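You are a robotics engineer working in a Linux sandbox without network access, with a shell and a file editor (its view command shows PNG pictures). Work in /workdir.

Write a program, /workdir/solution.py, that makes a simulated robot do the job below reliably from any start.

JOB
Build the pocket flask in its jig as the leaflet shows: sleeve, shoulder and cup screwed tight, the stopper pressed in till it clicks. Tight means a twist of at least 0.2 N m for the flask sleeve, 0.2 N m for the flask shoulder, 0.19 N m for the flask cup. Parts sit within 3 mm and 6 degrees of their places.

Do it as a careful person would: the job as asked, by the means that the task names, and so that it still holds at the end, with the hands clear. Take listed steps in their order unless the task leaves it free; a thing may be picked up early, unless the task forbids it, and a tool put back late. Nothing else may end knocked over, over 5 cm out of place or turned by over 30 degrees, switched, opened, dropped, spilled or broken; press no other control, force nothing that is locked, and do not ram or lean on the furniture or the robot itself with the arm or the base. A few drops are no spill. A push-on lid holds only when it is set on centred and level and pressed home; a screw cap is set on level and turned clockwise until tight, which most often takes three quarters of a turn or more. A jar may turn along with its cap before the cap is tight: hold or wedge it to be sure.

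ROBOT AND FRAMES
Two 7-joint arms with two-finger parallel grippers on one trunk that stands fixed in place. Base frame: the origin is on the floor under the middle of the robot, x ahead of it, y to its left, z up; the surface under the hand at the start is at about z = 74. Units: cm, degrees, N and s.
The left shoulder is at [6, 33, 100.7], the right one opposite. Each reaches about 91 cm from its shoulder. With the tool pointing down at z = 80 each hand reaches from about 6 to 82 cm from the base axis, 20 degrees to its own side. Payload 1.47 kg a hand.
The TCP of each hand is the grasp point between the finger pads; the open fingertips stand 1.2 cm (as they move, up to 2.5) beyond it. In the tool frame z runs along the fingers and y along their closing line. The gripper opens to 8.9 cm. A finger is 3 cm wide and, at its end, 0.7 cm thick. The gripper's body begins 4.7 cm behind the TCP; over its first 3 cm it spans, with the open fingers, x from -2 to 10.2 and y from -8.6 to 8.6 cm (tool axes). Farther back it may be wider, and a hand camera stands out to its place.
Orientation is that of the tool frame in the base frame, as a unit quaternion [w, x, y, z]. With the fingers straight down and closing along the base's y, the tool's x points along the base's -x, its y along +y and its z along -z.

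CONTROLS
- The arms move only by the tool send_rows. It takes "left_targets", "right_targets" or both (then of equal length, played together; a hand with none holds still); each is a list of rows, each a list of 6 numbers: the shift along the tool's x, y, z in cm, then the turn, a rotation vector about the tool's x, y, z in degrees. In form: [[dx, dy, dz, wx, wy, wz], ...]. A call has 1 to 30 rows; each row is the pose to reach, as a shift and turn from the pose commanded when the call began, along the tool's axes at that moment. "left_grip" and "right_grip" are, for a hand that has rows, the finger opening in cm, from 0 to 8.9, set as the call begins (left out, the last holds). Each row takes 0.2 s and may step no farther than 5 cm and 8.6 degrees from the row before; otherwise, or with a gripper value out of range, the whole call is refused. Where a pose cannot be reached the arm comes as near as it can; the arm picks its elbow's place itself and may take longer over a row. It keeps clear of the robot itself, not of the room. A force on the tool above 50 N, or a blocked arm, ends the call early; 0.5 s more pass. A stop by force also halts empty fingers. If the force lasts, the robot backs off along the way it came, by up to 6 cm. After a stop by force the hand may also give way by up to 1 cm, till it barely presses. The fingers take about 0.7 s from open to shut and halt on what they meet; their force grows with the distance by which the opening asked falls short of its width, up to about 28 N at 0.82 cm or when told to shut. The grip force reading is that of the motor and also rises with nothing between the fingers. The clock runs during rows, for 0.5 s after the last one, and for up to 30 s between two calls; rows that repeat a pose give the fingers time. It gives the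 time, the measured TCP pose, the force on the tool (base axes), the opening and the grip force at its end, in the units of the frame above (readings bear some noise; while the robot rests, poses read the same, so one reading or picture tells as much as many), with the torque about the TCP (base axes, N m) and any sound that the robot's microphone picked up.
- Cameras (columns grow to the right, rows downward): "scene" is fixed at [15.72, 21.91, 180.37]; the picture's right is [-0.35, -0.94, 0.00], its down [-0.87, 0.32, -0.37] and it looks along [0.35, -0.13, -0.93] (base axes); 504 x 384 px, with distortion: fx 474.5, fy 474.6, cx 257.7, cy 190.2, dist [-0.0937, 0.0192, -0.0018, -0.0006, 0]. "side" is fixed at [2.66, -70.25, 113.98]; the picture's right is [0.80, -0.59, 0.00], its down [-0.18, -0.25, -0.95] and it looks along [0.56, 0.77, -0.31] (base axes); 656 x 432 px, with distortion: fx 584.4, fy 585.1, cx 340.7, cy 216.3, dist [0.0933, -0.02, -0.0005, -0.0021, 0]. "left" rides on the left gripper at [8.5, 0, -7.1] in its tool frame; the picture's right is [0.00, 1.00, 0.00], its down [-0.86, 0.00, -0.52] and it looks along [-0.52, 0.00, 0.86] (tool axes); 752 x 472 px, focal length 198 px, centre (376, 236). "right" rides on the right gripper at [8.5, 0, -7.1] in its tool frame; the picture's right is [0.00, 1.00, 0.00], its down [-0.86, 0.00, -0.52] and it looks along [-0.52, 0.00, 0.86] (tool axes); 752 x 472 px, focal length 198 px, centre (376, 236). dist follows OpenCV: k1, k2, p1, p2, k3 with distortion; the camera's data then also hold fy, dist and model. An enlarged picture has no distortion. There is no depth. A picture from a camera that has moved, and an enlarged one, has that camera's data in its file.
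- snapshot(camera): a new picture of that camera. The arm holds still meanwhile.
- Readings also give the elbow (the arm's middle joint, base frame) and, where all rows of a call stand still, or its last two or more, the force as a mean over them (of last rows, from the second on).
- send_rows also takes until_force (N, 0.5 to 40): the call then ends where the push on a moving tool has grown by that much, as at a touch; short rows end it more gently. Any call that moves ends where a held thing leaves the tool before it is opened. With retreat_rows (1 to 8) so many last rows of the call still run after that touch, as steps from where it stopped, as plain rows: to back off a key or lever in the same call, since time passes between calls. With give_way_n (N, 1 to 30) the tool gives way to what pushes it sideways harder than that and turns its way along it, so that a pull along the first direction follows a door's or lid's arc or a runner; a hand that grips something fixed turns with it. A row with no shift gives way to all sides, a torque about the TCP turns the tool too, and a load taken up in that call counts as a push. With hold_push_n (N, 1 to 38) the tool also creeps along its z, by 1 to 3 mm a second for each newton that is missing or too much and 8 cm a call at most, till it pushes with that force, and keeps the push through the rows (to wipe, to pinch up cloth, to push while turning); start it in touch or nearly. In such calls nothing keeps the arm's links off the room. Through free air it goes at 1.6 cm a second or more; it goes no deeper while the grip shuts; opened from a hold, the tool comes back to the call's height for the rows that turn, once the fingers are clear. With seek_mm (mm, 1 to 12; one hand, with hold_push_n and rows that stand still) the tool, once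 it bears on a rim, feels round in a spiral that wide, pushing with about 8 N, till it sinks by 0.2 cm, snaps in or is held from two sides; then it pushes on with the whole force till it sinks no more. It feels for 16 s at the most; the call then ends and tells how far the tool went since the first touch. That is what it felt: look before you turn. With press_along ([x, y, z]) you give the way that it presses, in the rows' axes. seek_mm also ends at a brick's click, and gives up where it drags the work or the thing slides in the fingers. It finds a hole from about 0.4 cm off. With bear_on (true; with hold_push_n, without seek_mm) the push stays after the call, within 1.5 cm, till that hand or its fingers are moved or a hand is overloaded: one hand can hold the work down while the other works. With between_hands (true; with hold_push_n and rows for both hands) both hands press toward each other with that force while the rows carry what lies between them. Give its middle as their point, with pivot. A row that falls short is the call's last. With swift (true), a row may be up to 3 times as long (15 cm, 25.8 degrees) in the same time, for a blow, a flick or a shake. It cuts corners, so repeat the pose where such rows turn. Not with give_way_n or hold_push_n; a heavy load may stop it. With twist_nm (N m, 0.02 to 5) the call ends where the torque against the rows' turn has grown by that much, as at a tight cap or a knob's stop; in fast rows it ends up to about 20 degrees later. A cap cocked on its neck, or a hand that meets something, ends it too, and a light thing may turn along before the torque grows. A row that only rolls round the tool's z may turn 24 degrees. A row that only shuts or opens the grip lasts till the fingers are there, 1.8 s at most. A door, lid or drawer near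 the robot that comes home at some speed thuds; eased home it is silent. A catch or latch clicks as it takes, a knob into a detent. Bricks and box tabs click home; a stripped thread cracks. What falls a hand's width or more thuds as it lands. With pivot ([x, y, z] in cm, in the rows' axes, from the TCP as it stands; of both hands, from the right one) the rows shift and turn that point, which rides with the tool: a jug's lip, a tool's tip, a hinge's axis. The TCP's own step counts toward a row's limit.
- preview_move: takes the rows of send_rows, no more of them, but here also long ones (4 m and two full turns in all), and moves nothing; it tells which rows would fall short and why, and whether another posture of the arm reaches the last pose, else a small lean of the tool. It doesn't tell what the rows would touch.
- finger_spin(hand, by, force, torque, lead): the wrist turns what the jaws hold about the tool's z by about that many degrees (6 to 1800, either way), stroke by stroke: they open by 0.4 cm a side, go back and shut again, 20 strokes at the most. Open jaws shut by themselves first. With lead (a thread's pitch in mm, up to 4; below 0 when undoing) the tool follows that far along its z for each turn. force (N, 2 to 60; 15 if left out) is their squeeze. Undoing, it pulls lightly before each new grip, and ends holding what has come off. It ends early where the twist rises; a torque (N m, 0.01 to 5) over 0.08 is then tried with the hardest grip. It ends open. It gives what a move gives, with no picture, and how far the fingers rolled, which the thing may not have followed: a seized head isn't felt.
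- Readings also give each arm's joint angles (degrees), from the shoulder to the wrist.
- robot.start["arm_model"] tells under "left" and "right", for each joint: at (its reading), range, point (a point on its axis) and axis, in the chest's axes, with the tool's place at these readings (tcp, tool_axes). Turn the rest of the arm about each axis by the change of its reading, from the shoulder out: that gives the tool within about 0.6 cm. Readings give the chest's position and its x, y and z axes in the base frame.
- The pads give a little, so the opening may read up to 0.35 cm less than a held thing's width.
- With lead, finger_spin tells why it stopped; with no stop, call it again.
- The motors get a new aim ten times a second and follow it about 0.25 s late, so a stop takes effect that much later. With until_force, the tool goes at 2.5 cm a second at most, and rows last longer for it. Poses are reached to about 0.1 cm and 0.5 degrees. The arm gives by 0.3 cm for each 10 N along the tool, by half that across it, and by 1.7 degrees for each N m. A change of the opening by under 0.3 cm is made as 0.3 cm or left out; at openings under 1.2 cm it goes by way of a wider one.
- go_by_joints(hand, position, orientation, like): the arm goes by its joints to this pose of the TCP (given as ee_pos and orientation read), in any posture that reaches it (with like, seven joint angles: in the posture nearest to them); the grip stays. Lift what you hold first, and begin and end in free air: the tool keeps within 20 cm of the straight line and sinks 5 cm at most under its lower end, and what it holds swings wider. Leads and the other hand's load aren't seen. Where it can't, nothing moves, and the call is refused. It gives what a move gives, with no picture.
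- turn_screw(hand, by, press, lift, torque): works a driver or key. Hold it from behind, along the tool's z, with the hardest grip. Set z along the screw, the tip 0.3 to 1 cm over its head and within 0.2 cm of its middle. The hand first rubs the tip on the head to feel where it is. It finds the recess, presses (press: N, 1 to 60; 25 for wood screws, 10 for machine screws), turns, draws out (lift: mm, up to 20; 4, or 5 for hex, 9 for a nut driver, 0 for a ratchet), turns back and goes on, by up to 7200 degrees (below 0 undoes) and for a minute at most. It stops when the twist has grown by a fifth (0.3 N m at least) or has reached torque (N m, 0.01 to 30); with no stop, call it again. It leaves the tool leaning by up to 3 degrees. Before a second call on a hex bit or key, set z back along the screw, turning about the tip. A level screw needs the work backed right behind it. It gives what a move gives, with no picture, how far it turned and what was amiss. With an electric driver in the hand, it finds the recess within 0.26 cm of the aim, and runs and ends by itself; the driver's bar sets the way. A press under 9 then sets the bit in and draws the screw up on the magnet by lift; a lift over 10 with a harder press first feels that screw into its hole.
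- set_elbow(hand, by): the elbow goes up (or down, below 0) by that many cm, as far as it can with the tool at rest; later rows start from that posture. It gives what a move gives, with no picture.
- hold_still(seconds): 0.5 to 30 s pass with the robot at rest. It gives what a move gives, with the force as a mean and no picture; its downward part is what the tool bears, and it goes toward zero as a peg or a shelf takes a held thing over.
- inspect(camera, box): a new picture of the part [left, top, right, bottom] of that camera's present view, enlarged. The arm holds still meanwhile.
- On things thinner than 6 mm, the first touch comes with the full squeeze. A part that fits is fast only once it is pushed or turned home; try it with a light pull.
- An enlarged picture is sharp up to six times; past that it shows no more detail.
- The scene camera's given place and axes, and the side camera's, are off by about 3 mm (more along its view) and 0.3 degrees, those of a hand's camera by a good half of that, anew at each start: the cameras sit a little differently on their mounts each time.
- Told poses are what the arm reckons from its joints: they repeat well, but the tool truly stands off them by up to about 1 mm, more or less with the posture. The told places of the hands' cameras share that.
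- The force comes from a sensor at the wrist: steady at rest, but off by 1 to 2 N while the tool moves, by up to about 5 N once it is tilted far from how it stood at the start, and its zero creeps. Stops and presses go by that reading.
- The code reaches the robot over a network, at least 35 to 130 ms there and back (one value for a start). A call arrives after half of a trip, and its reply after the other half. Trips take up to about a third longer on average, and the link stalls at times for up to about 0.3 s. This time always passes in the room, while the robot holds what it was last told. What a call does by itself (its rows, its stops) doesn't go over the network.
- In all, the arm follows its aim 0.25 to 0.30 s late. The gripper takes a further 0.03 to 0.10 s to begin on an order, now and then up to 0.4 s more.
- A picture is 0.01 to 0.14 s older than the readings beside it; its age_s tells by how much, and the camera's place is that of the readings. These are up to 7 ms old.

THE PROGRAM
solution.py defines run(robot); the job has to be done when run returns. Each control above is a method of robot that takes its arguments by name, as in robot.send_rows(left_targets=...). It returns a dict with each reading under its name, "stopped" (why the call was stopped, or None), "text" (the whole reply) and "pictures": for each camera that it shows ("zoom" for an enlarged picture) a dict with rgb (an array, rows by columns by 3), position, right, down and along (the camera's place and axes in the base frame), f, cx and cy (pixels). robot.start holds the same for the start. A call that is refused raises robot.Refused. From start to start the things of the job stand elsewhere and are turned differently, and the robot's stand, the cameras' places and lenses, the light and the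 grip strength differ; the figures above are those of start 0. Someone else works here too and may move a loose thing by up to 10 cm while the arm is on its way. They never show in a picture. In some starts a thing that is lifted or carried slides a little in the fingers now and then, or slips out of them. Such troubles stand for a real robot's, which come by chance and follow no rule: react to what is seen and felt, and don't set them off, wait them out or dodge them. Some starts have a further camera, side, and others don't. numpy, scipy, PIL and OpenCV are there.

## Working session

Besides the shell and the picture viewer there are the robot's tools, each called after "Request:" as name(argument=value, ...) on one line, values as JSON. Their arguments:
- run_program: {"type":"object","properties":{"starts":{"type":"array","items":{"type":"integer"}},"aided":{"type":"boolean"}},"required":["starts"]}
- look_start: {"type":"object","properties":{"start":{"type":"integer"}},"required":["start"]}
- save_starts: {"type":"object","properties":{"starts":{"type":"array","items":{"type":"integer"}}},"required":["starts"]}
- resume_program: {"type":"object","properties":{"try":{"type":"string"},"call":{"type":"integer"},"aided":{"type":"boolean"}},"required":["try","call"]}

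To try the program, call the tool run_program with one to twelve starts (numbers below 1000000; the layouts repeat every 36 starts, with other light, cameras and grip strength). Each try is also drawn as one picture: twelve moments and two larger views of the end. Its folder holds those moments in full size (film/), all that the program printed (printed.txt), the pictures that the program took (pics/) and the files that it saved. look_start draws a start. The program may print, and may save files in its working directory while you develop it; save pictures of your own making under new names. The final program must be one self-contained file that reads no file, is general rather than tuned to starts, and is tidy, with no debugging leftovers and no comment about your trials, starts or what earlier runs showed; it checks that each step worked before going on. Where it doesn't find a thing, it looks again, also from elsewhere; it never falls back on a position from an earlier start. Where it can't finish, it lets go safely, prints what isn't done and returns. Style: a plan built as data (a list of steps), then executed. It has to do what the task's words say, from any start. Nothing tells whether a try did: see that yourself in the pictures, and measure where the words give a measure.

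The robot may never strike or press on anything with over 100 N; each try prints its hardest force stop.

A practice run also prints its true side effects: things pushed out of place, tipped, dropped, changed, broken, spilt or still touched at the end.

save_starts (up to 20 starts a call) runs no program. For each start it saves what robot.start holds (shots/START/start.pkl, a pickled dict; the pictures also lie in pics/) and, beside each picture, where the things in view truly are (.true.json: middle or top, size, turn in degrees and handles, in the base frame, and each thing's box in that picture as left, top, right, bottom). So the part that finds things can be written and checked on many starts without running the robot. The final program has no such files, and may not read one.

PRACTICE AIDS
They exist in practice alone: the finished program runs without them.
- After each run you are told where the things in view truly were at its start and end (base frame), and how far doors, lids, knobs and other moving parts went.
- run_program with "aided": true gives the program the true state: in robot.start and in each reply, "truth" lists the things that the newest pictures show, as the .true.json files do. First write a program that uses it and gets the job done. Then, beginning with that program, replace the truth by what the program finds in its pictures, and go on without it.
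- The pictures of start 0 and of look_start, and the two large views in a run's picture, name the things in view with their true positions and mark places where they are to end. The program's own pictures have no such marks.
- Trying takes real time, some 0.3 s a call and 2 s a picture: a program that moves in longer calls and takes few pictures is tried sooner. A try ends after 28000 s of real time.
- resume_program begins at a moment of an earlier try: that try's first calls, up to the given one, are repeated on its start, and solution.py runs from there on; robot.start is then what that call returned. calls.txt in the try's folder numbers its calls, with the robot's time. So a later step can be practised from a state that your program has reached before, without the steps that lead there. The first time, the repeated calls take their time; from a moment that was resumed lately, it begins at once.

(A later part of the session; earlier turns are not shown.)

```bash
cd /workdir; ls; wc -l src/*; cat dev/build.sh; cat dev/ed.py; cat src/a_geom.py src/b_shapes.py
```

```text
__pycache__
dev
m.png
m2.png
pics
runs
shots
show_truth.py
solution.py
src
start0
  108 src/a_geom.py
  168 src/b_shapes.py
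  158 src/c_fit.py
   93 src/d_bench.py
  186 src/e_survey.py
  226 src/f_arm.py
  183 src/g_ways.py
  471 src/h_work.py
 1593 total
#!/bin/bash
# usage: build.sh tail.py
cd /workdir; cat src/[a-y]_*.py dev/spy.py dev/hooks.py "$1" > solution.py; python3 -m py_compile solution.py
def sub(p,*pairs):
    p='/workdir/src/'+p; s=open(p).read()
    for a,b in pairs:
        assert s.count(a)==1,(p,s.count(a),a)
        s=s.replace(a,b)
    open(p,'w').write(s)
def between(p,a,b,new):
    p='/workdir/src/'+p; s=open(p).read(); i=s.index(a); j=s.index(b,i) if b else len(s)
    open(p,'w').write(s[:i]+new+s[j:])
"""Builds the pocket flask in its jig, in the leaflet's order. Units: cm, degrees, N, N m."""
from contextlib import suppress
from dataclasses import dataclass, field, replace
from functools import cached_property
from itertools import product

import cv2
import numpy as np
from scipy import ndimage
from scipy.optimize import least_squares
from scipy.spatial.transform import Rotation

X, Y, Z = np.eye(3)
BENCH = 74.0


class Trouble(Exception):
    """A step did not go as meant; it may be tried again."""


# ---------------------------------------------------------------- geometry

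def turn(vector):
    """Rotation matrix of a rotation vector in degrees."""
    return cv2.Rodrigues(np.radians(np.array(vector, float)))[0]


def unit(v):
    return v / np.maximum(np.linalg.norm(v, axis=-1, keepdims=True), 1e-9)


def wrap(angle, period=360):
    return (angle + period / 2) % period - period / 2


def heading(v):
    return float(np.degrees(np.arctan2(v[1], v[0])))


def angle_between(a, b):
    return float(np.degrees(np.arccos(np.clip(unit(a) @ unit(b), -1, 1))))


def span(reach, step):
    """Even steps from -reach to reach, with zero among them."""
    return step * np.arange(-int(reach / step), int(reach / step) + 1)


def compass(count):
    """So many level directions, evenly spread."""
    angles = np.linspace(0, 2 * np.pi, count, endpoint=False)
    return np.c_[np.cos(angles), np.sin(angles), np.zeros(count)]


@dataclass(frozen=True, eq=False)
class Pose:
    p: np.ndarray
    R: np.ndarray = field(default_factory=lambda: np.eye(3))

    def __call__(self, points):
        return np.asarray(points, float) @ self.R.T + self.p

    def __matmul__(self, other):
        return Pose(self(other.p), self.R @ other.R)

    @property
    def inverse(self):
        return Pose(-self.p @ self.R, self.R.T)

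    @property
    def axis(self):
        return self.R[:, 2]

    def shifted(self, by):
        return Pose(self.p + by, self.R)

    def turned(self, vector, about):
        rotation = turn(vector)
        return Pose(about + rotation @ (self.p - about), rotation @ self.R)


def lies(pose):
    return abs(pose.axis[2]) < 0.7


def upright(pose):
    """The axes of a part that stands upright and faces the same way."""
    return turn(heading(pose.R[:, 0]) * Z)


@dataclass(frozen=True, eq=False)
class Stance:
    """A tool pose: fingers down, turned by yaw, then swung toward the camera's side by tilt."""
    p: np.ndarray
    yaw: float
    tilt: float = 0.0

    @cached_property
    def pose(self):
        return Pose(self.p, turn(self.yaw * Z) @ np.diag([-1.0, 1.0, -1.0]) @ turn(self.tilt * Y))

    def shifted(self, by):
        return Stance(self.p + by, self.yaw, self.tilt)

    def at_height(self, z):
        return self.shifted((z - self.p[2]) * Z)


# ---------------------------------------------------------------- the things on the bench

@dataclass(eq=False)
class Shape:
    """A turned body. Its frame has the origin in the middle of its underside and z up."""
    name: str
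    colour: tuple
    section: list           # closed half section as (radius, height) corners
    rims: list              # the corners that show as edges in a picture
    walls: list = ()        # pairs of corners whose surface shows as an outline
    lines: list = ()        # straight edges, as pairs of points

    @cached_property
    def radius(self):
        return max(r for r, _ in self.section)

    @cached_property
    def height(self):
        return max(z for _, z in self.section)

    @property
    def long(self):
        return self.height > 3 * self.radius

    @cached_property
    def _filled(self):
        grid = np.zeros((int(self.height * 50) + 5, int(self.radius * 50) + 3), np.uint8)
        cv2.fillPoly(grid, [np.int32(np.round(np.array(self.section) * 50 + [0, 2]))], 1)
        return cv2.erode(grid, np.ones((3, 3), np.uint8)) > 0

    def middle(self, pose):
        return pose([0, 0, self.height / 2])

    def flipped(self, pose):
        """The pose turned end for end."""
        return pose @ Pose(self.height * Z, turn(180 * Y))

    def top(self, pose):
        """The height of its highest point."""
        up = min(abs(pose.axis[2]), 1)
        return self.middle(pose)[2] + up * self.height / 2 + np.sqrt(1 - up ** 2) * self.radius

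    def distance(self, points):
        """How far points in its frame are from the cylinder round it; below 0 inside."""
        out = np.hypot(points[..., 0], points[..., 1]) - self.radius
        up = np.abs(points[..., 2] - self.height / 2) - self.height / 2
        return np.hypot(np.maximum(out, 0), np.maximum(up, 0)) + np.minimum(np.maximum(out, up), 0)

    def hides(self, points, eye):
        """Which of the points this body hides from the eye, both given in its frame."""
        along = np.arange(0.12, np.hypot(2 * self.radius, self.height), 0.05)
        ray = points[:, None] + along[:, None] * unit(eye - points)[:, None]
        rows, columns = self._filled.shape
        row = np.clip(np.round(ray[..., 2] * 50).astype(int) + 2, 0, rows - 1)
        column = np.minimum(np.round(np.hypot(ray[..., 0], ray[..., 1]) * 50).astype(int), columns - 1)
        return self._filled[row, column].any(1)

    def edges(self, eye, gap=0.15):
        """Points and directions of the edges that show from the eye, in the body's frame."""
        points, ways, lines = [], [], list(self.lines)
        for r, z in self.rims:
            outward = compass(max(32, int(2 * np.pi * r / gap)))
            points.append(r * outward + z * Z)
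            ways.append(np.cross(Z, outward))
        for (r0, z0), (r1, z1) in self.walls:
            cosine = (r0 + (eye[2] - z0) * (r1 - r0) / (z1 - z0)) / max(np.hypot(*eye[:2]), 1e-6)
            if abs(cosine) < 0.95:
                for a in np.arctan2(eye[1], eye[0]) + np.arccos(cosine) * np.array([-1, 1]):
                    lines.append([(r * np.cos(a), r * np.sin(a), z) for r, z in ((r0, z0), (r1, z1))])
        for a, b in np.array(lines, float):
            count = max(2, int(np.linalg.norm(b - a) / gap))
            points.append(a + np.linspace(0.1, 0.9, count)[:, None] * (b - a))
            ways.append(np.tile(unit(b - a), (count, 1)))
        points, ways = np.concatenate(points), np.concatenate(ways)
        shown = ~self.hides(points, eye)
        return points[shown], ways[shown]

    def skin(self, eye):
        """Points of the surface that face the eye, in the body's frame."""
        corners, points = np.array(self.section), []
        for a, b in zip(corners, np.roll(corners, -1, axis=0)):
            (dr, dz), count = unit(b - a), int(np.linalg.norm(b - a) + 0.87)
            for r, z in a + np.outer((np.arange(count) + 0.5) / count, b - a):
                outward = compass(int(6 * r) + 4)
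                points.append((r * outward + z * Z)[(dz * outward - dr * Z) @ unit(eye) > 0.6])
        points = np.concatenate(points)
        return points[~self.hides(points, eye)]


def hexagon(radius, z):
    corners = radius * compass(6) + z * Z
    return list(zip(corners, np.roll(corners, 1, axis=0)))


BLACK, WHITE, TEAL = (26, 29, 30), (175, 181, 188), (50, 106, 122)

JIG = Shape(
    "jig", WHITE,
    section=[(0, 0), (3.99, 0), (3.99, 2.0), (2.97, 2.0), (2.97, 1.2), (0, 1.2)],
    rims=[(3.99, 2.0)], lines=hexagon(2.955, 2.0))
STAND = Shape(
    "round stand", WHITE,
    section=[(0, 0), (3.03, 0), (3.03, 2.8), (2.45, 2.8), (2.45, 0.8), (0, 0.8)],
    rims=[(3.03, 2.8), (2.45, 2.8)])
BOSS = Shape("boss for the carrying ring", WHITE, section=[(0, 0), (2.25, 0), (2.25, 2.8), (0, 2.8)], rims=[(2.25, 2.8)])
PEG = Shape("peg", WHITE, section=[(0, 0), (0.75, 0), (0.75, 1.6), (0, 1.6)], rims=[(0.75, 1.6)])
FIXTURES = [JIG, STAND, BOSS, PEG]

FOOT = Shape(
    "flask foot", BLACK,
    section=[(0, 0), (2.48, 0), (2.48, 0.9), (2.88, 0.9), (2.88, 2.2), (2.62, 2.2), (2.62, 3.1), (2.55, 3.2),
             (2.41, 3.2), (2.32, 2.95), (2.32, 1.63), (0.76, 1.63), (0.76, 2.4), (0.55, 2.7), (0, 2.7)],
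    rims=[(2.88, 2.2), (2.55, 3.2), (2.41, 3.2), (2.32, 1.63), (0.55, 2.7)])
FOOT_HEXAGON = Shape("foot's hexagon", BLACK, FOOT.section, rims=[], lines=hexagon(2.86, 0.1))
SPRING = Shape(
    "foot spring", (95, 108, 110),
    section=[(0.84, 0), (0.98, 0), (0.98, 1.6), (0.84, 1.6)],
    rims=[(0.85, 1.53), (0.95, 1.53), (0.95, 0.2)], walls=[((0.95, 0), (0.95, 1.6))])
CUSHION = Shape(
    "liner cushion", (78, 37, 35),
    section=[(0, 0), (2.26, 0), (2.26, 0.6), (2.59, 0.6), (2.59, 2.2), (2.39, 2.2), (2.33, 0.8), (0, 0.8)],
    rims=[(2.585, 2.2), (2.39, 2.2), (2.59, 0.6)], walls=[((2.59, 0.6), (2.59, 2.2))])
LINER = Shape(
    "glass liner", (143, 144, 148),
    section=[(0, 0), (1.9, 0), (2.26, 0.7), (2.26, 9.77), (1.48, 10.8), (1.48, 12.36), (1.33, 12.5), (1.27, 12.5),
             (1.12, 12.36), (1.12, 9), (0, 9)],
    rims=[(1.48, 12.36), (1.12, 12.36), (2.26, 9.77), (2.26, 0.7)],
    walls=[((2.26, 0.7), (2.26, 9.77)), ((2.26, 9.77), (1.48, 10.8)), ((1.48, 10.8), (1.48, 12.36))])
SPACER = Shape(
    "spacer ring", (166, 166, 156),
    section=[(2.35, 0), (2.62, 0), (2.62, 0.85), (2.445, 1.2), (1.8, 1.2), (1.8, 0.7)],
    rims=[(2.445, 1.2), (1.8, 1.2), (2.62, 0.85), (2.62, 0)])
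SLEEVE = Shape(
    "flask sleeve", TEAL,
    section=[(2.8, 0), (2.92, 0), (2.92, 13.3), (2.885, 13.4), (2.67, 13.4), (2.67, 0.3)],
    rims=[(2.885, 13.4), (2.67, 13.4), (2.92, 0.05), (2.8, 0)], walls=[((2.92, 0), (2.92, 13.3))])
SLEEVE_END = Shape("sleeve's end", TEAL, SLEEVE.section, rims=[(2.9, 13.38)], walls=[((2.92, 9), (2.92, 13.3))])
SLEEVE_THREAD = Shape("thread in the sleeve's top", TEAL, SLEEVE.section, rims=[(2.62, 12.8)])
SEAL = Shape(
    "neck seal", WHITE,
    section=[(1.55, 0), (1.85, 0), (1.85, 0.8), (1.75, 0.9), (1.08, 0.9), (1.08, 0.6), (1.55, 0.6)],
    rims=[(1.85, 0.8), (1.75, 0.9), (1.08, 0.9), (1.85, 0.05)])
SHOULDER = Shape(
    "flask shoulder", BLACK,
    section=[(2.3, 0), (2.65, 0), (2.65, 0.7), (2.88, 0.7), (2.88, 1.55), (2.69, 1.83), (2.37, 1.83), (2.37, 3.3),
             (2.28, 3.4), (1.94, 3.4), (1.94, 3.9), (1.83, 4.0), (1.34, 4.0), (1.23, 3.9), (1.23, 1.8), (2.3, 1.2)],
    rims=[(2.88, 1.55), (2.69, 1.83), (2.28, 3.4), (1.94, 3.9), (1.83, 4.0), (1.34, 4.0), (1.23, 3.9)])
RING = Shape(
    "carrying ring", (180, 157, 79),
    section=[(2.4, 0), (2.87, 0), (2.87, 0.6), (2.4, 0.6)],
    rims=[(2.87, 0.6), (2.4, 0.6)],
    lines=[((2.9, y, 0.3), (4.2, y, 0.3)) for y in (-1.07, -0.66, 0.66, 1.07)]
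    + [((x, -0.5, 0.3), (x, 0.5, 0.3)) for x in (4.52, 4.9)])
STOPPER = Shape(
    "flask stopper", (165, 60, 57),
    section=[(0, 0), (1.18, 0), (1.18, 1.2), (1.6, 1.2), (1.6, 2.48), (1.47, 2.6), (0, 2.6)],
    rims=[(1.6, 2.48), (1.47, 2.6), (1.6, 1.2)], walls=[((1.6, 1.2), (1.6, 2.48))])
BEAKER = Shape(
    "inner beaker", WHITE,
    section=[(2.05, 0), (2.21, 0), (2.21, 2.35), (2.11, 2.6), (0, 2.6), (0, 2.4), (2.05, 2.4)],
    rims=[(2.11, 2.6), (2.21, 0.1)], walls=[((2.21, 0), (2.21, 2.35))])
CUP = Shape(
    "flask cup", TEAL,
    section=[(2.45, 0), (2.73, 0), (2.73, 3.65), (2.615, 4.0), (0, 4.0), (0, 3.8), (2.45, 3.8)],
    rims=[(2.615, 4.0), (2.73, 0.15)], walls=[((2.73, 0), (2.73, 3.65))])
PARTS = [FOOT, SPRING, CUSHION, LINER, SPACER, SLEEVE, SEAL, SHOULDER, RING, STOPPER, BEAKER, CUP]
```

```bash
cd /workdir; cat src/c_fit.py src/d_bench.py
```

```text
# ---------------------------------------------------------------- measuring in a picture

CAMERA_AT = np.array([8.5, 0.0, -7.1])
CAMERA_AXES = np.array([[0, 1, 0], [-0.8562, 0, -0.5166], [-0.5166, 0, 0.8562]])
FOCAL, MIDDLE = 198.3, np.array([376.0, 236.0])


def tip_reach(opening):
    """How far the fingertips stand beyond the TCP."""
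    return float(np.interp(opening, [2, 3, 4, 5, 6, 7, 8, 8.9], [2.54, 2.52, 2.44, 2.32, 2.15, 1.93, 1.63, 1.26]))


def hand_boxes(opening):
    """The gripper as boxes (low corner, high corner) in the tool frame, without the camera."""
    y, tip = opening / 2, tip_reach(opening)
    finger = [((-1.5, y, tip - 4.2), (1.5, y + 0.7, tip)),
              ((-0.7, y, tip - 4.2), (0.7, y + 1.45, tip - 1.0)),
              ((-1.5, y, -4.7), (1.5, y + 2.2, tip - 3.9)),
              ((-0.8, y, tip - 6.5), (0.8, y + 3.6, tip - 5.0)),
              ((-0.8, y, -9.0), (0.8, 5.7 + opening / 2.9, tip - 6.2))]
    other = [((a[0], -b[1], a[2]), (b[0], -a[1], b[2])) for a, b in finger]
    body = [((-2.1, -5.1, -7.7), (2.1, 5.1, -4.7)), ((-2.9, -5.1, -11.0), (2.9, 5.1, -7.7)),
            ((-5.8, -1.8, -11.7), (0, 1.8, -7.9))]
    return np.array(finger + other + body, float)


def sample(image, uv, outside=0):
    uv = np.asarray(uv, np.float32)
    return cv2.remap(image, uv[..., 0], uv[..., 1], cv2.INTER_LINEAR, borderValue=outside)


class Picture:
    """A picture from a hand's camera, with the pose of that hand."""

    def __init__(self, shot, tcp, opening, mount=CAMERA_AT):
        axes = np.array([shot["right"], shot["down"], shot["along"]], float)
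        self.axes = Rotation.from_matrix(axes).as_matrix()
        self.tool = Pose(np.array(tcp, float), self.axes.T @ CAMERA_AXES)
        self.eye = self.tool(mount)
        self.rgb, self.f, self.middle = shot["rgb"], shot["f"], np.array([shot["cx"], shot["cy"]])
        self.opening = opening
        self._slopes = {}

    def project(self, points):
        local = (points - self.eye) @ self.axes.T
        return self.middle + self.f * local[..., :2] / np.maximum(local[..., 2:], 0.1)

    def shows(self, points):
        """Which points lie within the frame and not behind the hand."""
        uv = self.project(points)
        inside = ((uv > 4) & (uv < np.array(self.rgb.shape[1::-1]) - 5)).all(-1)
        ray = self.tool.inverse(points) - CAMERA_AT
        ray = np.where(np.abs(ray) < 1e-6, 1e-6, ray)
        for low, high in hand_boxes(self.opening):
            a, b = (low - 0.1 - CAMERA_AT) / ray, (high + 0.1 - CAMERA_AT) / ray
            inside &= np.minimum(a, b).max(-1) > np.minimum(np.maximum(a, b).min(-1), 1)
        return inside

    def slopes(self, blur):
        """Colour gradients along columns and rows, on a scale that favours neither dark nor light."""
        if blur not in self._slopes:
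            level = np.log(cv2.GaussianBlur(self.rgb.astype(np.float32), (0, 0), blur) + 25)
            self._slopes[blur] = [cv2.Sobel(level, cv2.CV_32F, dx, 1 - dx, scale=blur / 8) for dx in (1, 0)]
        return self._slopes[blur]

    def edge_strength(self, uv, normals, blur):
        """The gradient across edges with these normals, less what runs along them."""
        gx, gy = (sample(g, uv) for g in self.slopes(blur))
        nx, ny = normals[..., :1], normals[..., 1:]
        across, along = np.linalg.norm(gx * nx + gy * ny, axis=-1), np.linalg.norm(gx * ny - gy * nx, axis=-1)
        return np.maximum(across - 1.5 * along, 0)

    def outline(self, shape, pose, others=(), gap=0.15):
        """The shape's edge points that show (in its frame), with their normals in the picture."""
        points, ways = shape.edges(pose.inverse(self.eye), gap)
        shown = self.shows(pose(points))
        for other, place in others:
            shown &= ~other.hides(place.inverse(pose(points)), place.inverse(self.eye))
        points, ways = points[shown], ways[shown]
        along = unit(self.project(pose(points + 0.01 * ways)) - self.project(pose(points)))
        return points, along[:, ::-1] * [1, -1]


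@dataclass
class Fit:
    pose: Pose
    match: float            # share of the expected edges that were found in their place


def search(picture, shape, pose, shifts, turns=((0, 0, 0),), step=0.1, others=()):
    """The best of these shifts and turns (about the shape's middle) of a pose, and its score."""
    middle = shape.middle(pose)
    blur = max(1.0, round(step * picture.f / np.linalg.norm(middle - picture.eye)) / 2)
    best, best_score = pose, 0.0
    for vector in turns:
        turned = pose.turned(vector, middle)
        points, normals = picture.outline(shape, turned, others, gap=0.3)
        if len(points) < 12:
            continue
        strength = picture.edge_strength(picture.project(turned(points) + shifts[:, None]), normals, blur)
        scores = (strength / (strength + 0.04)).mean(1)
        if scores.max() > best_score:
            best, best_score = turned.shifted(shifts[scores.argmax()]), float(scores.max())
    return best, best_score


def refine(pictures, shape, pose, slides, pivots=(), others=(), reach=0.14):
    """Draws a pose onto the edges. Slides and pivots are the ways it may move, each as long as its doubt."""
    slides, pivots = np.reshape(slides, (-1, 3)), np.reshape(pivots, (-1, 3))
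    middle = shape.middle(pose)

    def moved(x):
        return pose.turned(x[len(slides):] @ pivots, middle).shifted(x[:len(slides)] @ slides)

    def misses(x):
        at = moved(x)
        return np.concatenate([((picture.project(at(points)) - uv) * normals).sum(1) * scale
                               for picture, points, uv, normals, scale in found])

    x = np.zeros(len(slides) + len(pivots))
    for width in (reach, 0.09, 0.06, 0.05):
        found, expected = [], 0
        for picture in pictures:
            points, normals = picture.outline(shape, moved(x), others)
            if len(points) < 12:
                continue
            scale = np.linalg.norm(middle - picture.eye) / picture.f
            offsets = span(max(width / scale, 2.0) + 0.5, 0.5)
            uv = picture.project(moved(x)(points))
            strength = picture.edge_strength(uv[:, None] + offsets[:, None] * normals[:, None], normals[:, None], 1.0)
            before, here, after = strength[:, :-2], strength[:, 1:-1], strength[:, 2:]
            peaks = (here >= before) & (here > after) & (here > 0.008)
            rank = peaks * here / (here + 0.02) / (1 + (offsets[1:-1] * scale / width * 1.5) ** 2)
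            rows = np.flatnonzero(peaks.any(1))
            k = rank[rows].argmax(1)
            a, b, c = before[rows, k], here[rows, k], after[rows, k]
            offset = offsets[k + 1] + 0.25 * (a - c) / (a - 2 * b + c)
            found.append((picture, points[rows], uv[rows] + offset[:, None] * normals[rows], normals[rows], scale))
            expected += len(points)
        if sum(len(entry[1]) for entry in found) < 12:
            return Fit(pose, 0.0)
        noise = width / 4
        x = least_squares(lambda x: np.r_[misses(x) / noise, x], x, loss="cauchy").x
    return Fit(moved(x), float((np.abs(misses(x)) < 0.03).sum() / expected))


def find_askew(picture, shape, pose, others=()):
    """Fits a shape that is near a pose, but may lean or stand higher or lower."""
    leans = np.r_[[0 * Z], 8 * compass(8), 16 * compass(8), 24 * compass(8)]
    guess, _ = search(picture, shape, pose, grid((X, 1.5, 0.15), (Y, 1.5, 0.15), (Z, 0.8, 0.2)), leans, 0.17, others)
    return refine([picture], shape, guess, [X, Y, Z], [5 * X, 5 * Y, 3 * Z], others)


def grid(*ways):
    """All sums of steps along the given (direction, reach, step)."""
    return np.array([sum(steps) for steps in product(*[np.outer(span(r, s), way) for way, r, s in ways])])


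# ---------------------------------------------------------------- room for the hand

LEAFLET_SLOPE, LEAFLET_HEIGHT = np.radians(58), 27.0
CELL = 0.2                  # the bench is mapped in cells of this size, as far as the arms reach
CELLS = np.stack(np.meshgrid(np.arange(22, 98, CELL), np.arange(-62, 74, CELL), BENCH, indexing="ij"), -1)[:, :, 0]


def box_points(low, high, gap):
    """Points along the twelve edges of a box."""
    points = []
    for corner in product(*zip(low, high)):
        for k in np.flatnonzero(corner == low):
            count = int((high[k] - low[k]) / gap) + 2
            points.append(corner + np.outer(np.linspace(0, high[k] - low[k], count), np.eye(3)[k]))
    return np.concatenate(points)


def hand_balls(opening):
    """The hand, its camera and the wrist as rows of x, y, z and radius in the tool frame."""
    boxes = list(hand_boxes(opening)) + [np.array([(6.9, -1.3, -9.5), (10.2, 1.3, -6.4)])]
    edges = np.concatenate([box_points(low, high, 0.8 if high[2] > 0 else 3.0) for low, high in boxes])
    edges = np.unique(edges.round(2), axis=0)
    round_ones = [(6.5, 0, -9.8, 0.9), (4.5, 0, -11.3, 0.9), (0, 0, -15, 5), (0, 0, -20, 5.5), (0, 0, -24.7, 7.5)]
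    return np.r_[np.c_[edges, np.zeros(len(edges))], round_ones]


def load_balls(shape, grasp):
    """A held part, in the same form."""
    heights = np.linspace(0, shape.height, int(shape.height / 3) + 2)
    points = grasp([shape.radius * outward + z * Z for outward in compass(12) for z in heights])
    return np.c_[points, np.zeros(len(points))]


@dataclass
class Bench:
    """What is known to stand where."""
    things: dict = field(default_factory=dict)      # shape: pose
    wall: float = np.inf    # y of the wall on the left
    rack: float = -np.inf   # y at which the tall things on the right begin
    leaflet: float = np.inf     # x of the leaflet's foot
    flat: np.ndarray = None     # over CELLS: how far it is to the plates and to the bench's edge

    @property
    def middle(self):
        return self.things[JIG].p[1] if JIG in self.things else 0.0

    @property
    def stack(self):
        """The jig and what stands on it."""
        return [shape for shape in self.things if self.on_jig(shape)]

    @property
    def top(self):
        return max(shape.top(self.things[shape]) for shape in self.stack)

    def on_jig(self, shape):
        return shape in self.things and np.linalg.norm((self.things[shape].p - self.things[JIG].p)[:2]) < 2.5

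    def having(self, things):
        """The bench as it would be with these things at these poses."""
        return replace(self, things={**self.things, **things})

    def near(self, point, without):
        """The parts that could hide what is at this point."""
        return [(shape, pose) for shape, pose in self.things.items() if shape in PARTS and shape is not without
                and shape.distance(pose.inverse(point)) < 8]

    def within(self, arm, point):
        """Whether a point lies on this arm's side of the bench, so that the other arm is out of its way."""
        return arm.sign * (point[1] - self.middle) > -9

    def from_plates(self, points):
        return sample(self.flat, (points[..., 1::-1] - CELLS[0, 0, 1::-1]) / CELL) if self.flat is not None else np.inf

    def room(self, poses, balls, skip=(), doubt=0.0):
        """For each tool pose, the least distance of the balls from all things but those to skip.

        With doubt, the loose things count as if they might have been moved that far."""
        points = np.array([pose(balls[:, :3]) for pose in poses])
        x, y, z = points[..., 0], points[..., 1], points[..., 2] - BENCH
        gaps = [self.wall - 1.5 - y, np.maximum(y - self.rack, z - 21),
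                np.maximum((self.leaflet - x) * np.sin(LEAFLET_SLOPE) + z * np.cos(LEAFLET_SLOPE), z - LEAFLET_HEIGHT),
                np.where(balls[:, 2] < -3, z - 1.2, np.inf),
                np.hypot(self.from_plates(points), np.maximum(z - 1.2, 0) * 2) + 0.1]
        for shape, pose in self.things.items():
            if shape not in skip:
                gap = shape.distance(pose.inverse(points))
                if doubt and shape in PARTS and not self.on_jig(shape):
                    gap = np.maximum(gap - doubt, points[..., 2] - shape.top(pose))
                gaps.append(gap)
        return (np.min(gaps, axis=0) - balls[:, 3]).min(1)
```

```bash
cd /workdir; cat src/e_survey.py src/f_arm.py
```

```text
# ---------------------------------------------------------------- finding the things on the bench

LAYER = 0.4                 # the room over the bench is mapped in layers this far apart
ON_PLATE, ON_BOSS = 0.8, 1.95   # how high a part stands on a plate, and the carrying ring on its boss
BORDER = 40                 # cells added round a layer, so that it can be shifted
MAT_BLUE_TO_RED = 1.45


def shows_mat(rgb):
    """Which pixels show the green mat."""
    red, green, blue = cv2.split(cv2.GaussianBlur(rgb.astype(np.float32), (0, 0), 1))
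    return green - np.maximum(red, blue) > 0.1 * (green + 15)


def balanced(rgb):
    """The picture without the cast of the light, which the mat tells."""
    mat = rgb[shows_mat(rgb)] + 1.0
    cast = np.median(mat[:, 2] / mat[:, 0]) / MAT_BLUE_TO_RED if len(mat) else 1.0
    return (rgb * cast ** np.array([0.5, 0, -0.5])).astype(np.float32)


def likeness(rgb, colour):
    """How well each pixel agrees with a colour, from 0 to 1; its tint counts more than its brightness."""
    tint = np.log(np.array(colour, np.float32) + 12)
    off = np.log(rgb + 12) - tint
    brighter = off.mean(-1)
    return np.exp(-off.var(-1) / (0.07 + 0.2 * tint.std()) ** 2 - (brighter / 0.9) ** 2)


def edge_field(picture):
    """Edges as vectors along the bench, with their angle doubled so that both sides of an edge agree."""
    field = sum(slope * complex(*axis[:2]) for slope, axis in zip(picture.slopes(0.8), picture.axes))
    field = (field ** 2).sum(-1)
    field /= np.abs(field) + 0.05 ** 2
    return np.dstack([field.real, field.imag]).astype(np.float32)


class Overview:
    """Pictures from above, laid over each other at each height: only what truly lies at that height agrees."""

    def __init__(self, pictures):
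        self.pictures, self.colours = pictures, [balanced(picture.rgb) for picture in pictures]
        rows, columns = np.indices(pictures[0].rgb.shape[:2])
        rays = unit(np.dstack([columns - MIDDLE[0], rows - MIDDLE[1], np.full(rows.shape, FOCAL)]))
        free = pictures[0].shows(pictures[0].eye + 40 * rays @ pictures[0].axes)
        self.weight = (ndimage.binary_erosion(free, iterations=4) * rays[..., 2] ** 3).astype(np.float32)
        self._seen, self._layers = {}, {}

    def flattened(self, images, height):
        """One image for each picture, each as it lies on the cells at this height over the bench."""
        corners = np.float32([(0, 0), (99, 0), (99, 99), (0, 99)])
        for picture, image in zip(self.pictures, images):
            uv = picture.project(CELLS[0, 0] + np.c_[corners[:, ::-1] * CELL, [height] * 4])
            yield cv2.warpPerspective(image, cv2.getPerspectiveTransform(np.float32(uv), corners), CELLS.shape[1::-1])

    def layer(self, colour, k):
        """How well the k-th layer agrees with a colour, or with None its edges."""
        if colour not in self._seen:
            self._seen[colour] = [np.atleast_3d(likeness(rgb, colour) if colour else edge_field(picture))
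                                  * self.weight[..., None] for picture, rgb in zip(self.pictures, self.colours)]
        if (colour, k) not in self._layers:
            weight = sum(self.flattened([self.weight] * len(self.pictures), k * LAYER)) + 0.1
            layer = np.atleast_3d(sum(self.flattened(self._seen[colour], k * LAYER))) / weight[..., None]
            self._layers[colour, k] = np.pad(layer, [(BORDER, BORDER)] * 2 + [(0, 0)]).transpose(2, 0, 1).copy()
        return self._layers[colour, k]

    def agreement(self, colour, points, factors):
        """For each cell, the mean over the points if they are placed there."""
        rows, columns = CELLS.shape[:2]
        total = np.zeros((rows, columns), np.float32)
        for (i, j, k), factor in zip(np.round(points / [CELL, CELL, LAYER]).astype(int) + [BORDER, BORDER, 0], factors):
            for plane, share in zip(self.layer(colour, k), factor):
                total += np.float32(share) * plane[i:i + rows, j:j + columns]
        return total / max(len(points), 1)

    def score(self, shape, pose):
        """For each cell, how well the pictures show the shape there; the pose is counted from the cell."""
        eye = pose.inverse(500 * Z)
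        lowest = shape.top(pose) - 1 if shape.long and not lies(pose) else -1   # steep walls mirror the mat
        points, ways = shape.edges(eye, gap=0.4)
        points, ways, skin = pose(points), ways @ pose.R.T, pose(shape.skin(eye))
        level, skin = (np.abs(ways[:, 2]) < 0.7) & (points[:, 2] > lowest), skin[skin[:, 2] > lowest]
        doubled = 2 * np.arctan2(ways[level, 1], ways[level, 0])
        edges = self.agreement(None, points[level], -np.c_[np.cos(doubled), np.sin(doubled)])
        return np.maximum(edges, 0) * self.agreement(shape.colour, skin, np.ones((len(skin), 1)))

    @cached_property
    def covered(self):
        """The cells at which no picture shows the bare green mat."""
        mats = [shows_mat(rgb) * np.sign(self.weight) for rgb in self.colours]
        return ~patches(np.max(list(self.flattened(mats, 0)), axis=0) > 0.5, 1)


def patches(mask, size):
    """What is left of a mask over the cells where a square of this size fits in."""
    return cv2.morphologyEx(mask.astype(np.uint8), cv2.MORPH_OPEN, np.ones([int(size / CELL) | 1] * 2, np.uint8)) > 0


def distance_to(mask):
    return (CELL * ndimage.distance_transform_edt(~mask)).astype(np.float32)


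def footprint(shape, pose):
    """For each cell, its distance from the shape as seen from above."""
    return shape.distance(pose.inverse(CELLS + (shape.middle(pose)[2] - BENCH) * Z))


def resting_poses(shape, any_way):
    """The ways in which a shape may rest, counted from the point under its middle; the odd ones only with any_way."""
    axes = [turn(yaw * Z) for yaw in range(0, {RING: 360, JIG: 60}.get(shape, 1), 10)]
    if any_way and not shape.long:
        axes += [standing @ turn(180 * X) for standing in axes]
    if shape.long or (any_way and shape.height > 1.5):
        axes += [turn(yaw * Z) @ turn(90 * Y) for yaw in range(0, 180 if shape is SLEEVE else 360, 5 if shape.long else 15)]
    poses = [Pose(-R[:, 2] * shape.height / 2, R) for R in axes]
    return [pose.shifted(shape.top(pose) * Z) for pose in poses]


class Candidates:
    """For each cell, the pose in which a shape is best seen there, and its score."""

    def __init__(self, overview, shape, plates, any_way):
        self.shape, self.poses = shape, []
        self.scores, self.choice = np.zeros(plates.shape, np.float32), np.zeros(plates.shape, int)
        for pose in resting_poses(shape, any_way):
            if shape in FIXTURES:
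                places = [(0, plates)]
            elif pose.axis[2] > 0.7:
                places = [(0, ~plates), (ON_BOSS if shape is RING else ON_PLATE, 0.7 * plates)]
            else:
                places = [(0, ~plates * (1 if shape.long else 0.7))]
            for height, chance in places:
                self.poses.append(pose.shifted(height * Z))
                scores = overview.score(shape, self.poses[-1]) * chance
                self.choice[scores > self.scores] = len(self.poses) - 1
                self.scores = np.maximum(self.scores, scores)

    def best(self):
        cell = np.unravel_index(self.scores.argmax(), self.scores.shape)
        return self.poses[self.choice[cell]].shifted(CELLS[cell])

    def rule_out(self, shape, pose):
        """No two things stand in one place, but for the ring on its boss."""
        if {shape, self.shape} != {RING, BOSS}:
            self.scores[footprint(shape, pose) < self.shape.radius - 1.2] = 0


def read_bench(pictures, known, wanted=None, doubted=()):
    """Finds the things that are not known, the wanted one however it lies, and the bounds of the bench.

    Doubted are pairs of a shape and a place at which a closer look did not find it."""
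    overview, things = Overview(pictures), dict(known)
    x, y, covered = CELLS[..., 0], CELLS[..., 1], overview.covered
    solid = patches(covered, 6.4)
    plates = ndimage.binary_fill_holes(~solid) & solid
    beyond = solid & ~plates    # what is not mat and reaches out of the map
    if JIG not in things:
        jig = Candidates(overview, JIG, plates, False)
        if jig.scores.max() < 0.15:
            raise Trouble("the jig does not show")
        things[JIG] = jig.best()
    ahead, left = (CELLS - things[JIG].p).transpose(2, 0, 1)[:2]
    bench = Bench(things, wall=y[patches(~covered, 4)].max(initial=things[JIG].p[1]),
                  rack=y[beyond & (left < -35) & (np.abs(ahead) < 18)].max(initial=-np.inf),
                  leaflet=x[beyond & (ahead > 12) & (np.abs(left) < 25)].min(initial=np.inf))
    searches = [Candidates(overview, shape, plates, shape is wanted) for shape in FIXTURES + PARTS if shape not in things]
    for candidates in searches:
        candidates.scores *= (distance_to(beyond) > 1.5) & (x < bench.leaflet + 10)
        for shape, pose in things.items():
            candidates.rule_out(shape, pose)
        for shape, place in doubted:
            candidates.scores[(shape is candidates.shape) & (np.linalg.norm((CELLS - place)[..., :2], axis=-1) < 2.5)] *= 0.6
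    while searches:
        surest = max(searches, key=lambda candidates: candidates.scores.max())
        if surest.scores.max() < 0.08:
            break
        searches.remove(surest)
        things[surest.shape] = surest.best()
        survey_note(surest, things)
        for candidates in searches:
            candidates.rule_out(surest.shape, things[surest.shape])
    for shape, pose in things.items():
        if shape in PARTS:
            covered = covered & (footprint(shape, pose) > 0.8)
    bench.flat = distance_to(solid | patches(covered, 1.4))
    return bench
# ---------------------------------------------------------------- the arms

UPPER_ARM, FOREARM, WRIST_OFFSET, TOOL_LENGTH = 29.77, 35.12, 7.6, 24.7
STRETCH = 64.3              # the wrist's farthest distance from the shoulder


class Chain:
    """An arm's joints, to foresee where its elbow goes."""

    def __init__(self, model, chest):
        self.at, self.range = np.array(model["at"]), np.array(model["range"])
        self.points, self.axes = np.array(model["point"]) + chest, unit(np.array(model["axis"]))
        self.tool = Pose(np.array(model["tcp"]) + chest, Rotation.from_matrix(np.transpose(model["tool_axes"])).as_matrix())

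    def forward(self, joints):
        """The tool's pose, the joints' places and the Jacobian, in which a radian counts as 20 cm."""
        link, points, axes = Pose(np.zeros(3)), [], []
        for point, axis, angle in zip(self.points, self.axes, joints - self.at):
            points.append(link(point))
            axes.append(link.R @ axis)
            link = link @ Pose(np.zeros(3)).turned(axis * angle, point)
        tool, points, axes = link @ self.tool, np.array(points), np.array(axes)
        return tool, points, np.c_[np.cross(axes, tool.p - points), 20 * axes].T

    def track(self, joints, pose):
        """The joints after they have followed the tool to a pose nearby with the least motion."""
        for _ in range(20):
            tool, _, jacobian = self.forward(joints)
            miss = np.r_[pose.p - tool.p, 20 * cv2.Rodrigues(pose.R @ tool.R.T)[0].ravel()]
            if np.linalg.norm(miss) < 0.02:
                break
            step = np.degrees(jacobian.T @ np.linalg.solve(jacobian @ jacobian.T + np.eye(6), miss))
            joints = joints + step / max(1, np.abs(step).max() / 6)
        return joints

    def swings(self, joints):
        """Other postures for the same tool pose, with the elbow swung to either side."""
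        tool, _, jacobian = self.forward(joints)
        for sign in (1, -1):
            swung, way = joints, sign * np.linalg.svd(jacobian)[2][-1]
            for _ in range(7):
                swung = self.track(swung + 14 * way, tool)
                free = np.linalg.svd(self.forward(swung)[2])[2][-1]
                way = free * np.sign(free @ way)
                yield swung


class Arm:
    def __init__(self, robot, side):
        self.robot, self.side = robot, side
        self.sign = 1 if side == "left" else -1
        self.chain = Chain(robot.start["arm_model"][side], robot.start["chest position"])
        self.shoulder = self.chain.points[0]
        self.outermost = abs(self.shoulder[1]) + 2 if side == "left" else np.inf    # for elbow and wrist
        self.mount, self.axis = CAMERA_AT, None     # the camera in the tool frame; the jig as this arm finds it
        self.reading, self.heard = robot.start, ""
        self.aim = self.pose        # the pose last commanded, from which rows are counted

    def read(self, name):
        return self.reading[f"{self.side}_{name}"]

    @property
    def pose(self):
        w, x, y, z = self.read("orientation")
        return Pose(np.array(self.read("ee_pos")), Rotation.from_quat([x, y, z, w]).as_matrix())

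    @property
    def opening(self):
        return self.read("gripper_width")

    @property
    def force(self):
        return np.array(self.reading.get(self.side + "_mean force", self.read("force")))

    @property
    def stance(self):
        """The commanded pose, with its yaw counted as the last joint stands."""
        yaw = heading(self.aim.R[:, 1]) - 90
        tilt = np.degrees(np.arctan2(self.aim.R[2, 0], -self.aim.R[2, 2]))
        middle = heading(self.aim.p - self.shoulder) + 180 + self.sign * self.read("joint angles")[6]
        return Stance(self.aim.p, middle + wrap(yaw - middle), tilt)

    def unwound(self, stance):
        """The same stance with the yaw that the last joint reaches without passing its stop."""
        middle = heading(stance.p - self.shoulder) + 180
        return Stance(stance.p, middle + wrap(stance.yaw - middle), stance.tilt)

    def posture(self, pose):
        """With the elbow up: the wrist as seen from the shoulder, and the way of the forearm."""
        knuckle = forearm = pose.p - TOOL_LENGTH * pose.axis - self.shoulder
        for _ in range(3):
            wrist = knuckle - WRIST_OFFSET * unit(forearm - (forearm @ pose.axis) * pose.axis)
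            length, way = np.linalg.norm(wrist), unit(wrist)
            cosine = (FOREARM ** 2 + length ** 2 - UPPER_ARM ** 2) / (2 * FOREARM * length)
            bend = np.arccos(np.clip(cosine, -1, 1)) + np.radians(12.4)
            forearm = way * np.cos(bend) - unit(Z - way[2] * way) * np.sin(bend)
        return wrist, forearm

    def strain(self, stance):
        """How near the arm comes to a limit of its joints: 0 at ease, 1 or more where it cannot stand so."""
        wrist, forearm = self.posture(stance.pose)
        local = stance.pose.R.T @ forearm
        level_twist = wrap(stance.yaw - heading(stance.p - self.shoulder) - 180)
        twist = level_twist + wrap(heading(local) - level_twist)
        length = np.linalg.norm(wrist)
        return max(0, 1 + (length - STRETCH) / 2.5, 1 + (23 - length) / 5,
                   1 + (max(abs(twist), abs(level_twist)) - 160) / 30, 1 + (abs(twist - level_twist) - 75) / 30,
                   1 + (20 - angle_between(local, Z)) / 15,
                   1 + (self.sign * (wrist + self.shoulder)[1] - self.outermost - 1.5) / 4)

    def drawn_in(self, stance, limit):
        """The stance, brought toward the shoulder if the wrist would be farther away than the limit."""
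        wrist, _ = self.posture(stance.pose)
        excess = np.hypot(*wrist[:2]) - np.sqrt(max(limit ** 2 - wrist[2] ** 2, 0))
        return stance.shifted(-max(excess, 0) * unit(wrist * [1, 1, 0]))

    def ask(self, control, **arguments):
        try:
            reply = getattr(self.robot, control)(**arguments)
        except self.robot.Refused as refusal:
            raise Trouble(str(refusal)) from None
        self.heard += str(reply.get("heard") or "")
        return reply

    def call(self, control, **arguments):
        """Runs a control that leaves the tool at rest."""
        self.reading = self.ask(control, hand=self.side, **arguments)
        self.aim = self.pose

    def take_posture(self, joints):
        """Sets the arm to the posture nearest to these joint angles; the tool stays where it is."""
        with suppress(Trouble):
            self.call("go_by_joints", position=self.read("ee_pos"), orientation=self.read("orientation"), like=joints)

    def send(self, poses, grip=None, **options):
        """Plays poses as rows; returns why the call was stopped, if it was."""
        steps = [self.aim.inverse @ pose for pose in poses]
        options[self.side + "_targets"] = [
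            np.r_[step.p, Rotation.from_matrix(step.R).as_rotvec(degrees=True)].tolist() for step in steps]
        if grip is not None:
            options[self.side + "_grip"] = float(np.clip(grip, 0, 8.9))
        self.reading = self.ask("send_rows", **options)
        stopped = self.reading["stopped"]
        self.aim, now = poses[-1], self.pose
        astray = stopped or "hold_push_n" in options or np.linalg.norm(now.p - self.aim.p) > 0.3
        trust = 1.0 if astray else 0.25 if np.linalg.norm(self.force) < 3 else 0.0
        twist = Rotation.from_matrix(now.R @ self.aim.R.T).as_rotvec(degrees=True)
        self.aim = Pose(self.aim.p + trust * (now.p - self.aim.p), turn(trust * twist) @ self.aim.R)
        return stopped

    def line(self, *stops, step=3.6, start=None):
        """Stances in even steps through the stops, from the start or from where the tool stands."""
        stances = [start or self.stance]
        for stop in map(self.unwound, stops):
            last = np.r_[stances[-1].p, stances[-1].yaw, stances[-1].tilt]
            way = np.r_[stop.p, stop.yaw, stop.tilt] - last
            count = int(np.ceil(max(np.linalg.norm(way[:3]) / step, np.linalg.norm(way[3:]) / 7.5)))
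            stances += [Stance(s[:3], *s[3:]) for s in last + np.outer(np.arange(1, count + 1), way) / max(count, 1)]
        return stances[1:] or stances

    def unease(self, joints, poses):
        """Along a way from this posture: 1 or more with the elbow far out, a joint near its stop or the wrist straight."""
        worst = []
        for pose in poses:
            joints = self.chain.track(joints, pose)
            elbow, wrist = self.chain.forward(joints)[1][3:5] - self.shoulder
            aside = abs(unit(np.cross(wrist, Z)) @ elbow)
            margin = np.minimum(joints - self.chain.range[:, 0], self.chain.range[:, 1] - joints).min()
            outward = self.sign * (elbow + self.shoulder)[1] - self.outermost
            worst.append(max(aside / 12, 1 + outward / 3, 1 + (8 - margin) / 30, 1 + (12 - abs(joints[5])) / 20))
        return np.array(worst)

    def ease_elbow(self, poses):
        """Swings the elbow if the way ahead calls for it; tells how many of the poses are then safe to play."""
        joints = np.array(self.read("joint angles"))
        unease = self.unease(joints, poses)
        if unease.max() > 1:
            ways = [(self.unease(swung, [self.aim] + poses), swung) for swung in self.chain.swings(joints)]
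            eased, swung = min(ways, key=lambda way: np.maximum(way[0], 0.7).mean() + 3 * max(way[0][:6].max(), 1))
            if np.maximum(eased, 1).mean() < np.maximum(unease, 1).mean() - 0.002 or eased.max() < 1:
                self.take_posture(swung.tolist())
                unease = self.unease(np.array(self.read("joint angles")), poses)
        return max(3, int(np.argmax(np.r_[unease > max(1, unease[0]), True])))

    def follow(self, stances, grip=None, ease=False, **options):
        """Goes through the stances and comes to rest."""
        poses = [stance.pose for stance in stances]
        while poses:
            count = self.ease_elbow(poses[:28]) if ease else 28
            now, poses = poses[:count], poses[count:]
            stopped = self.send(now + now[-1:] * 2, grip, **options)
            if stopped:
                raise Trouble(stopped)

    def move(self, *stops, grip=None, step=3.6):
        self.follow(self.line(*stops, step=step), grip)

    def feel(self, goal, force=3.0, step=0.25):
        """Goes slowly to the goal, allowing for how the tool stands off its aim; tells whether it touched."""
        way = goal - self.pose.p
        count = int(np.clip(np.ceil(np.linalg.norm(way) / step), 1, 28))
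        poses = [self.aim.shifted(way * (k + 1) / count) for k in range(count)]
        return bool(self.send(poses + poses[-1:] * 2, until_force=force))

    def bear(self, force, rows, **options):
        """Presses straight down and then rests where that has brought the tool."""
        if not self.send([self.aim] * rows, hold_push_n=force, press_along=(self.aim.R.T @ -Z).tolist(), **options):
            self.take_posture(self.read("joint angles"))

    def grip(self, opening):
        self.send([self.aim] * 4, opening)

    def look(self, point=None, radius=None):
        """A picture from the hand's camera: all it sees, or enlarged round a ball at this point."""
        if point is None:
            shot = self.ask("snapshot", camera=self.side)["pictures"][self.side]
        else:
            local = CAMERA_AXES @ (self.pose.inverse(point) - CAMERA_AT)
            stretch = np.linalg.norm(local) / local[2]
            half = np.clip(FOCAL * radius * stretch / local[2], 40, 235) * MIDDLE / MIDDLE[1]
            middle = np.clip(MIDDLE + FOCAL * local[:2] / local[2], half, 2 * MIDDLE - half)
            box = [int(v) for v in np.r_[middle - half, middle + half]]
            shot = self.ask("inspect", camera=self.side, box=box)["pictures"]["zoom"]
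        return Picture(shot, self.pose.p, self.opening, self.mount)
```

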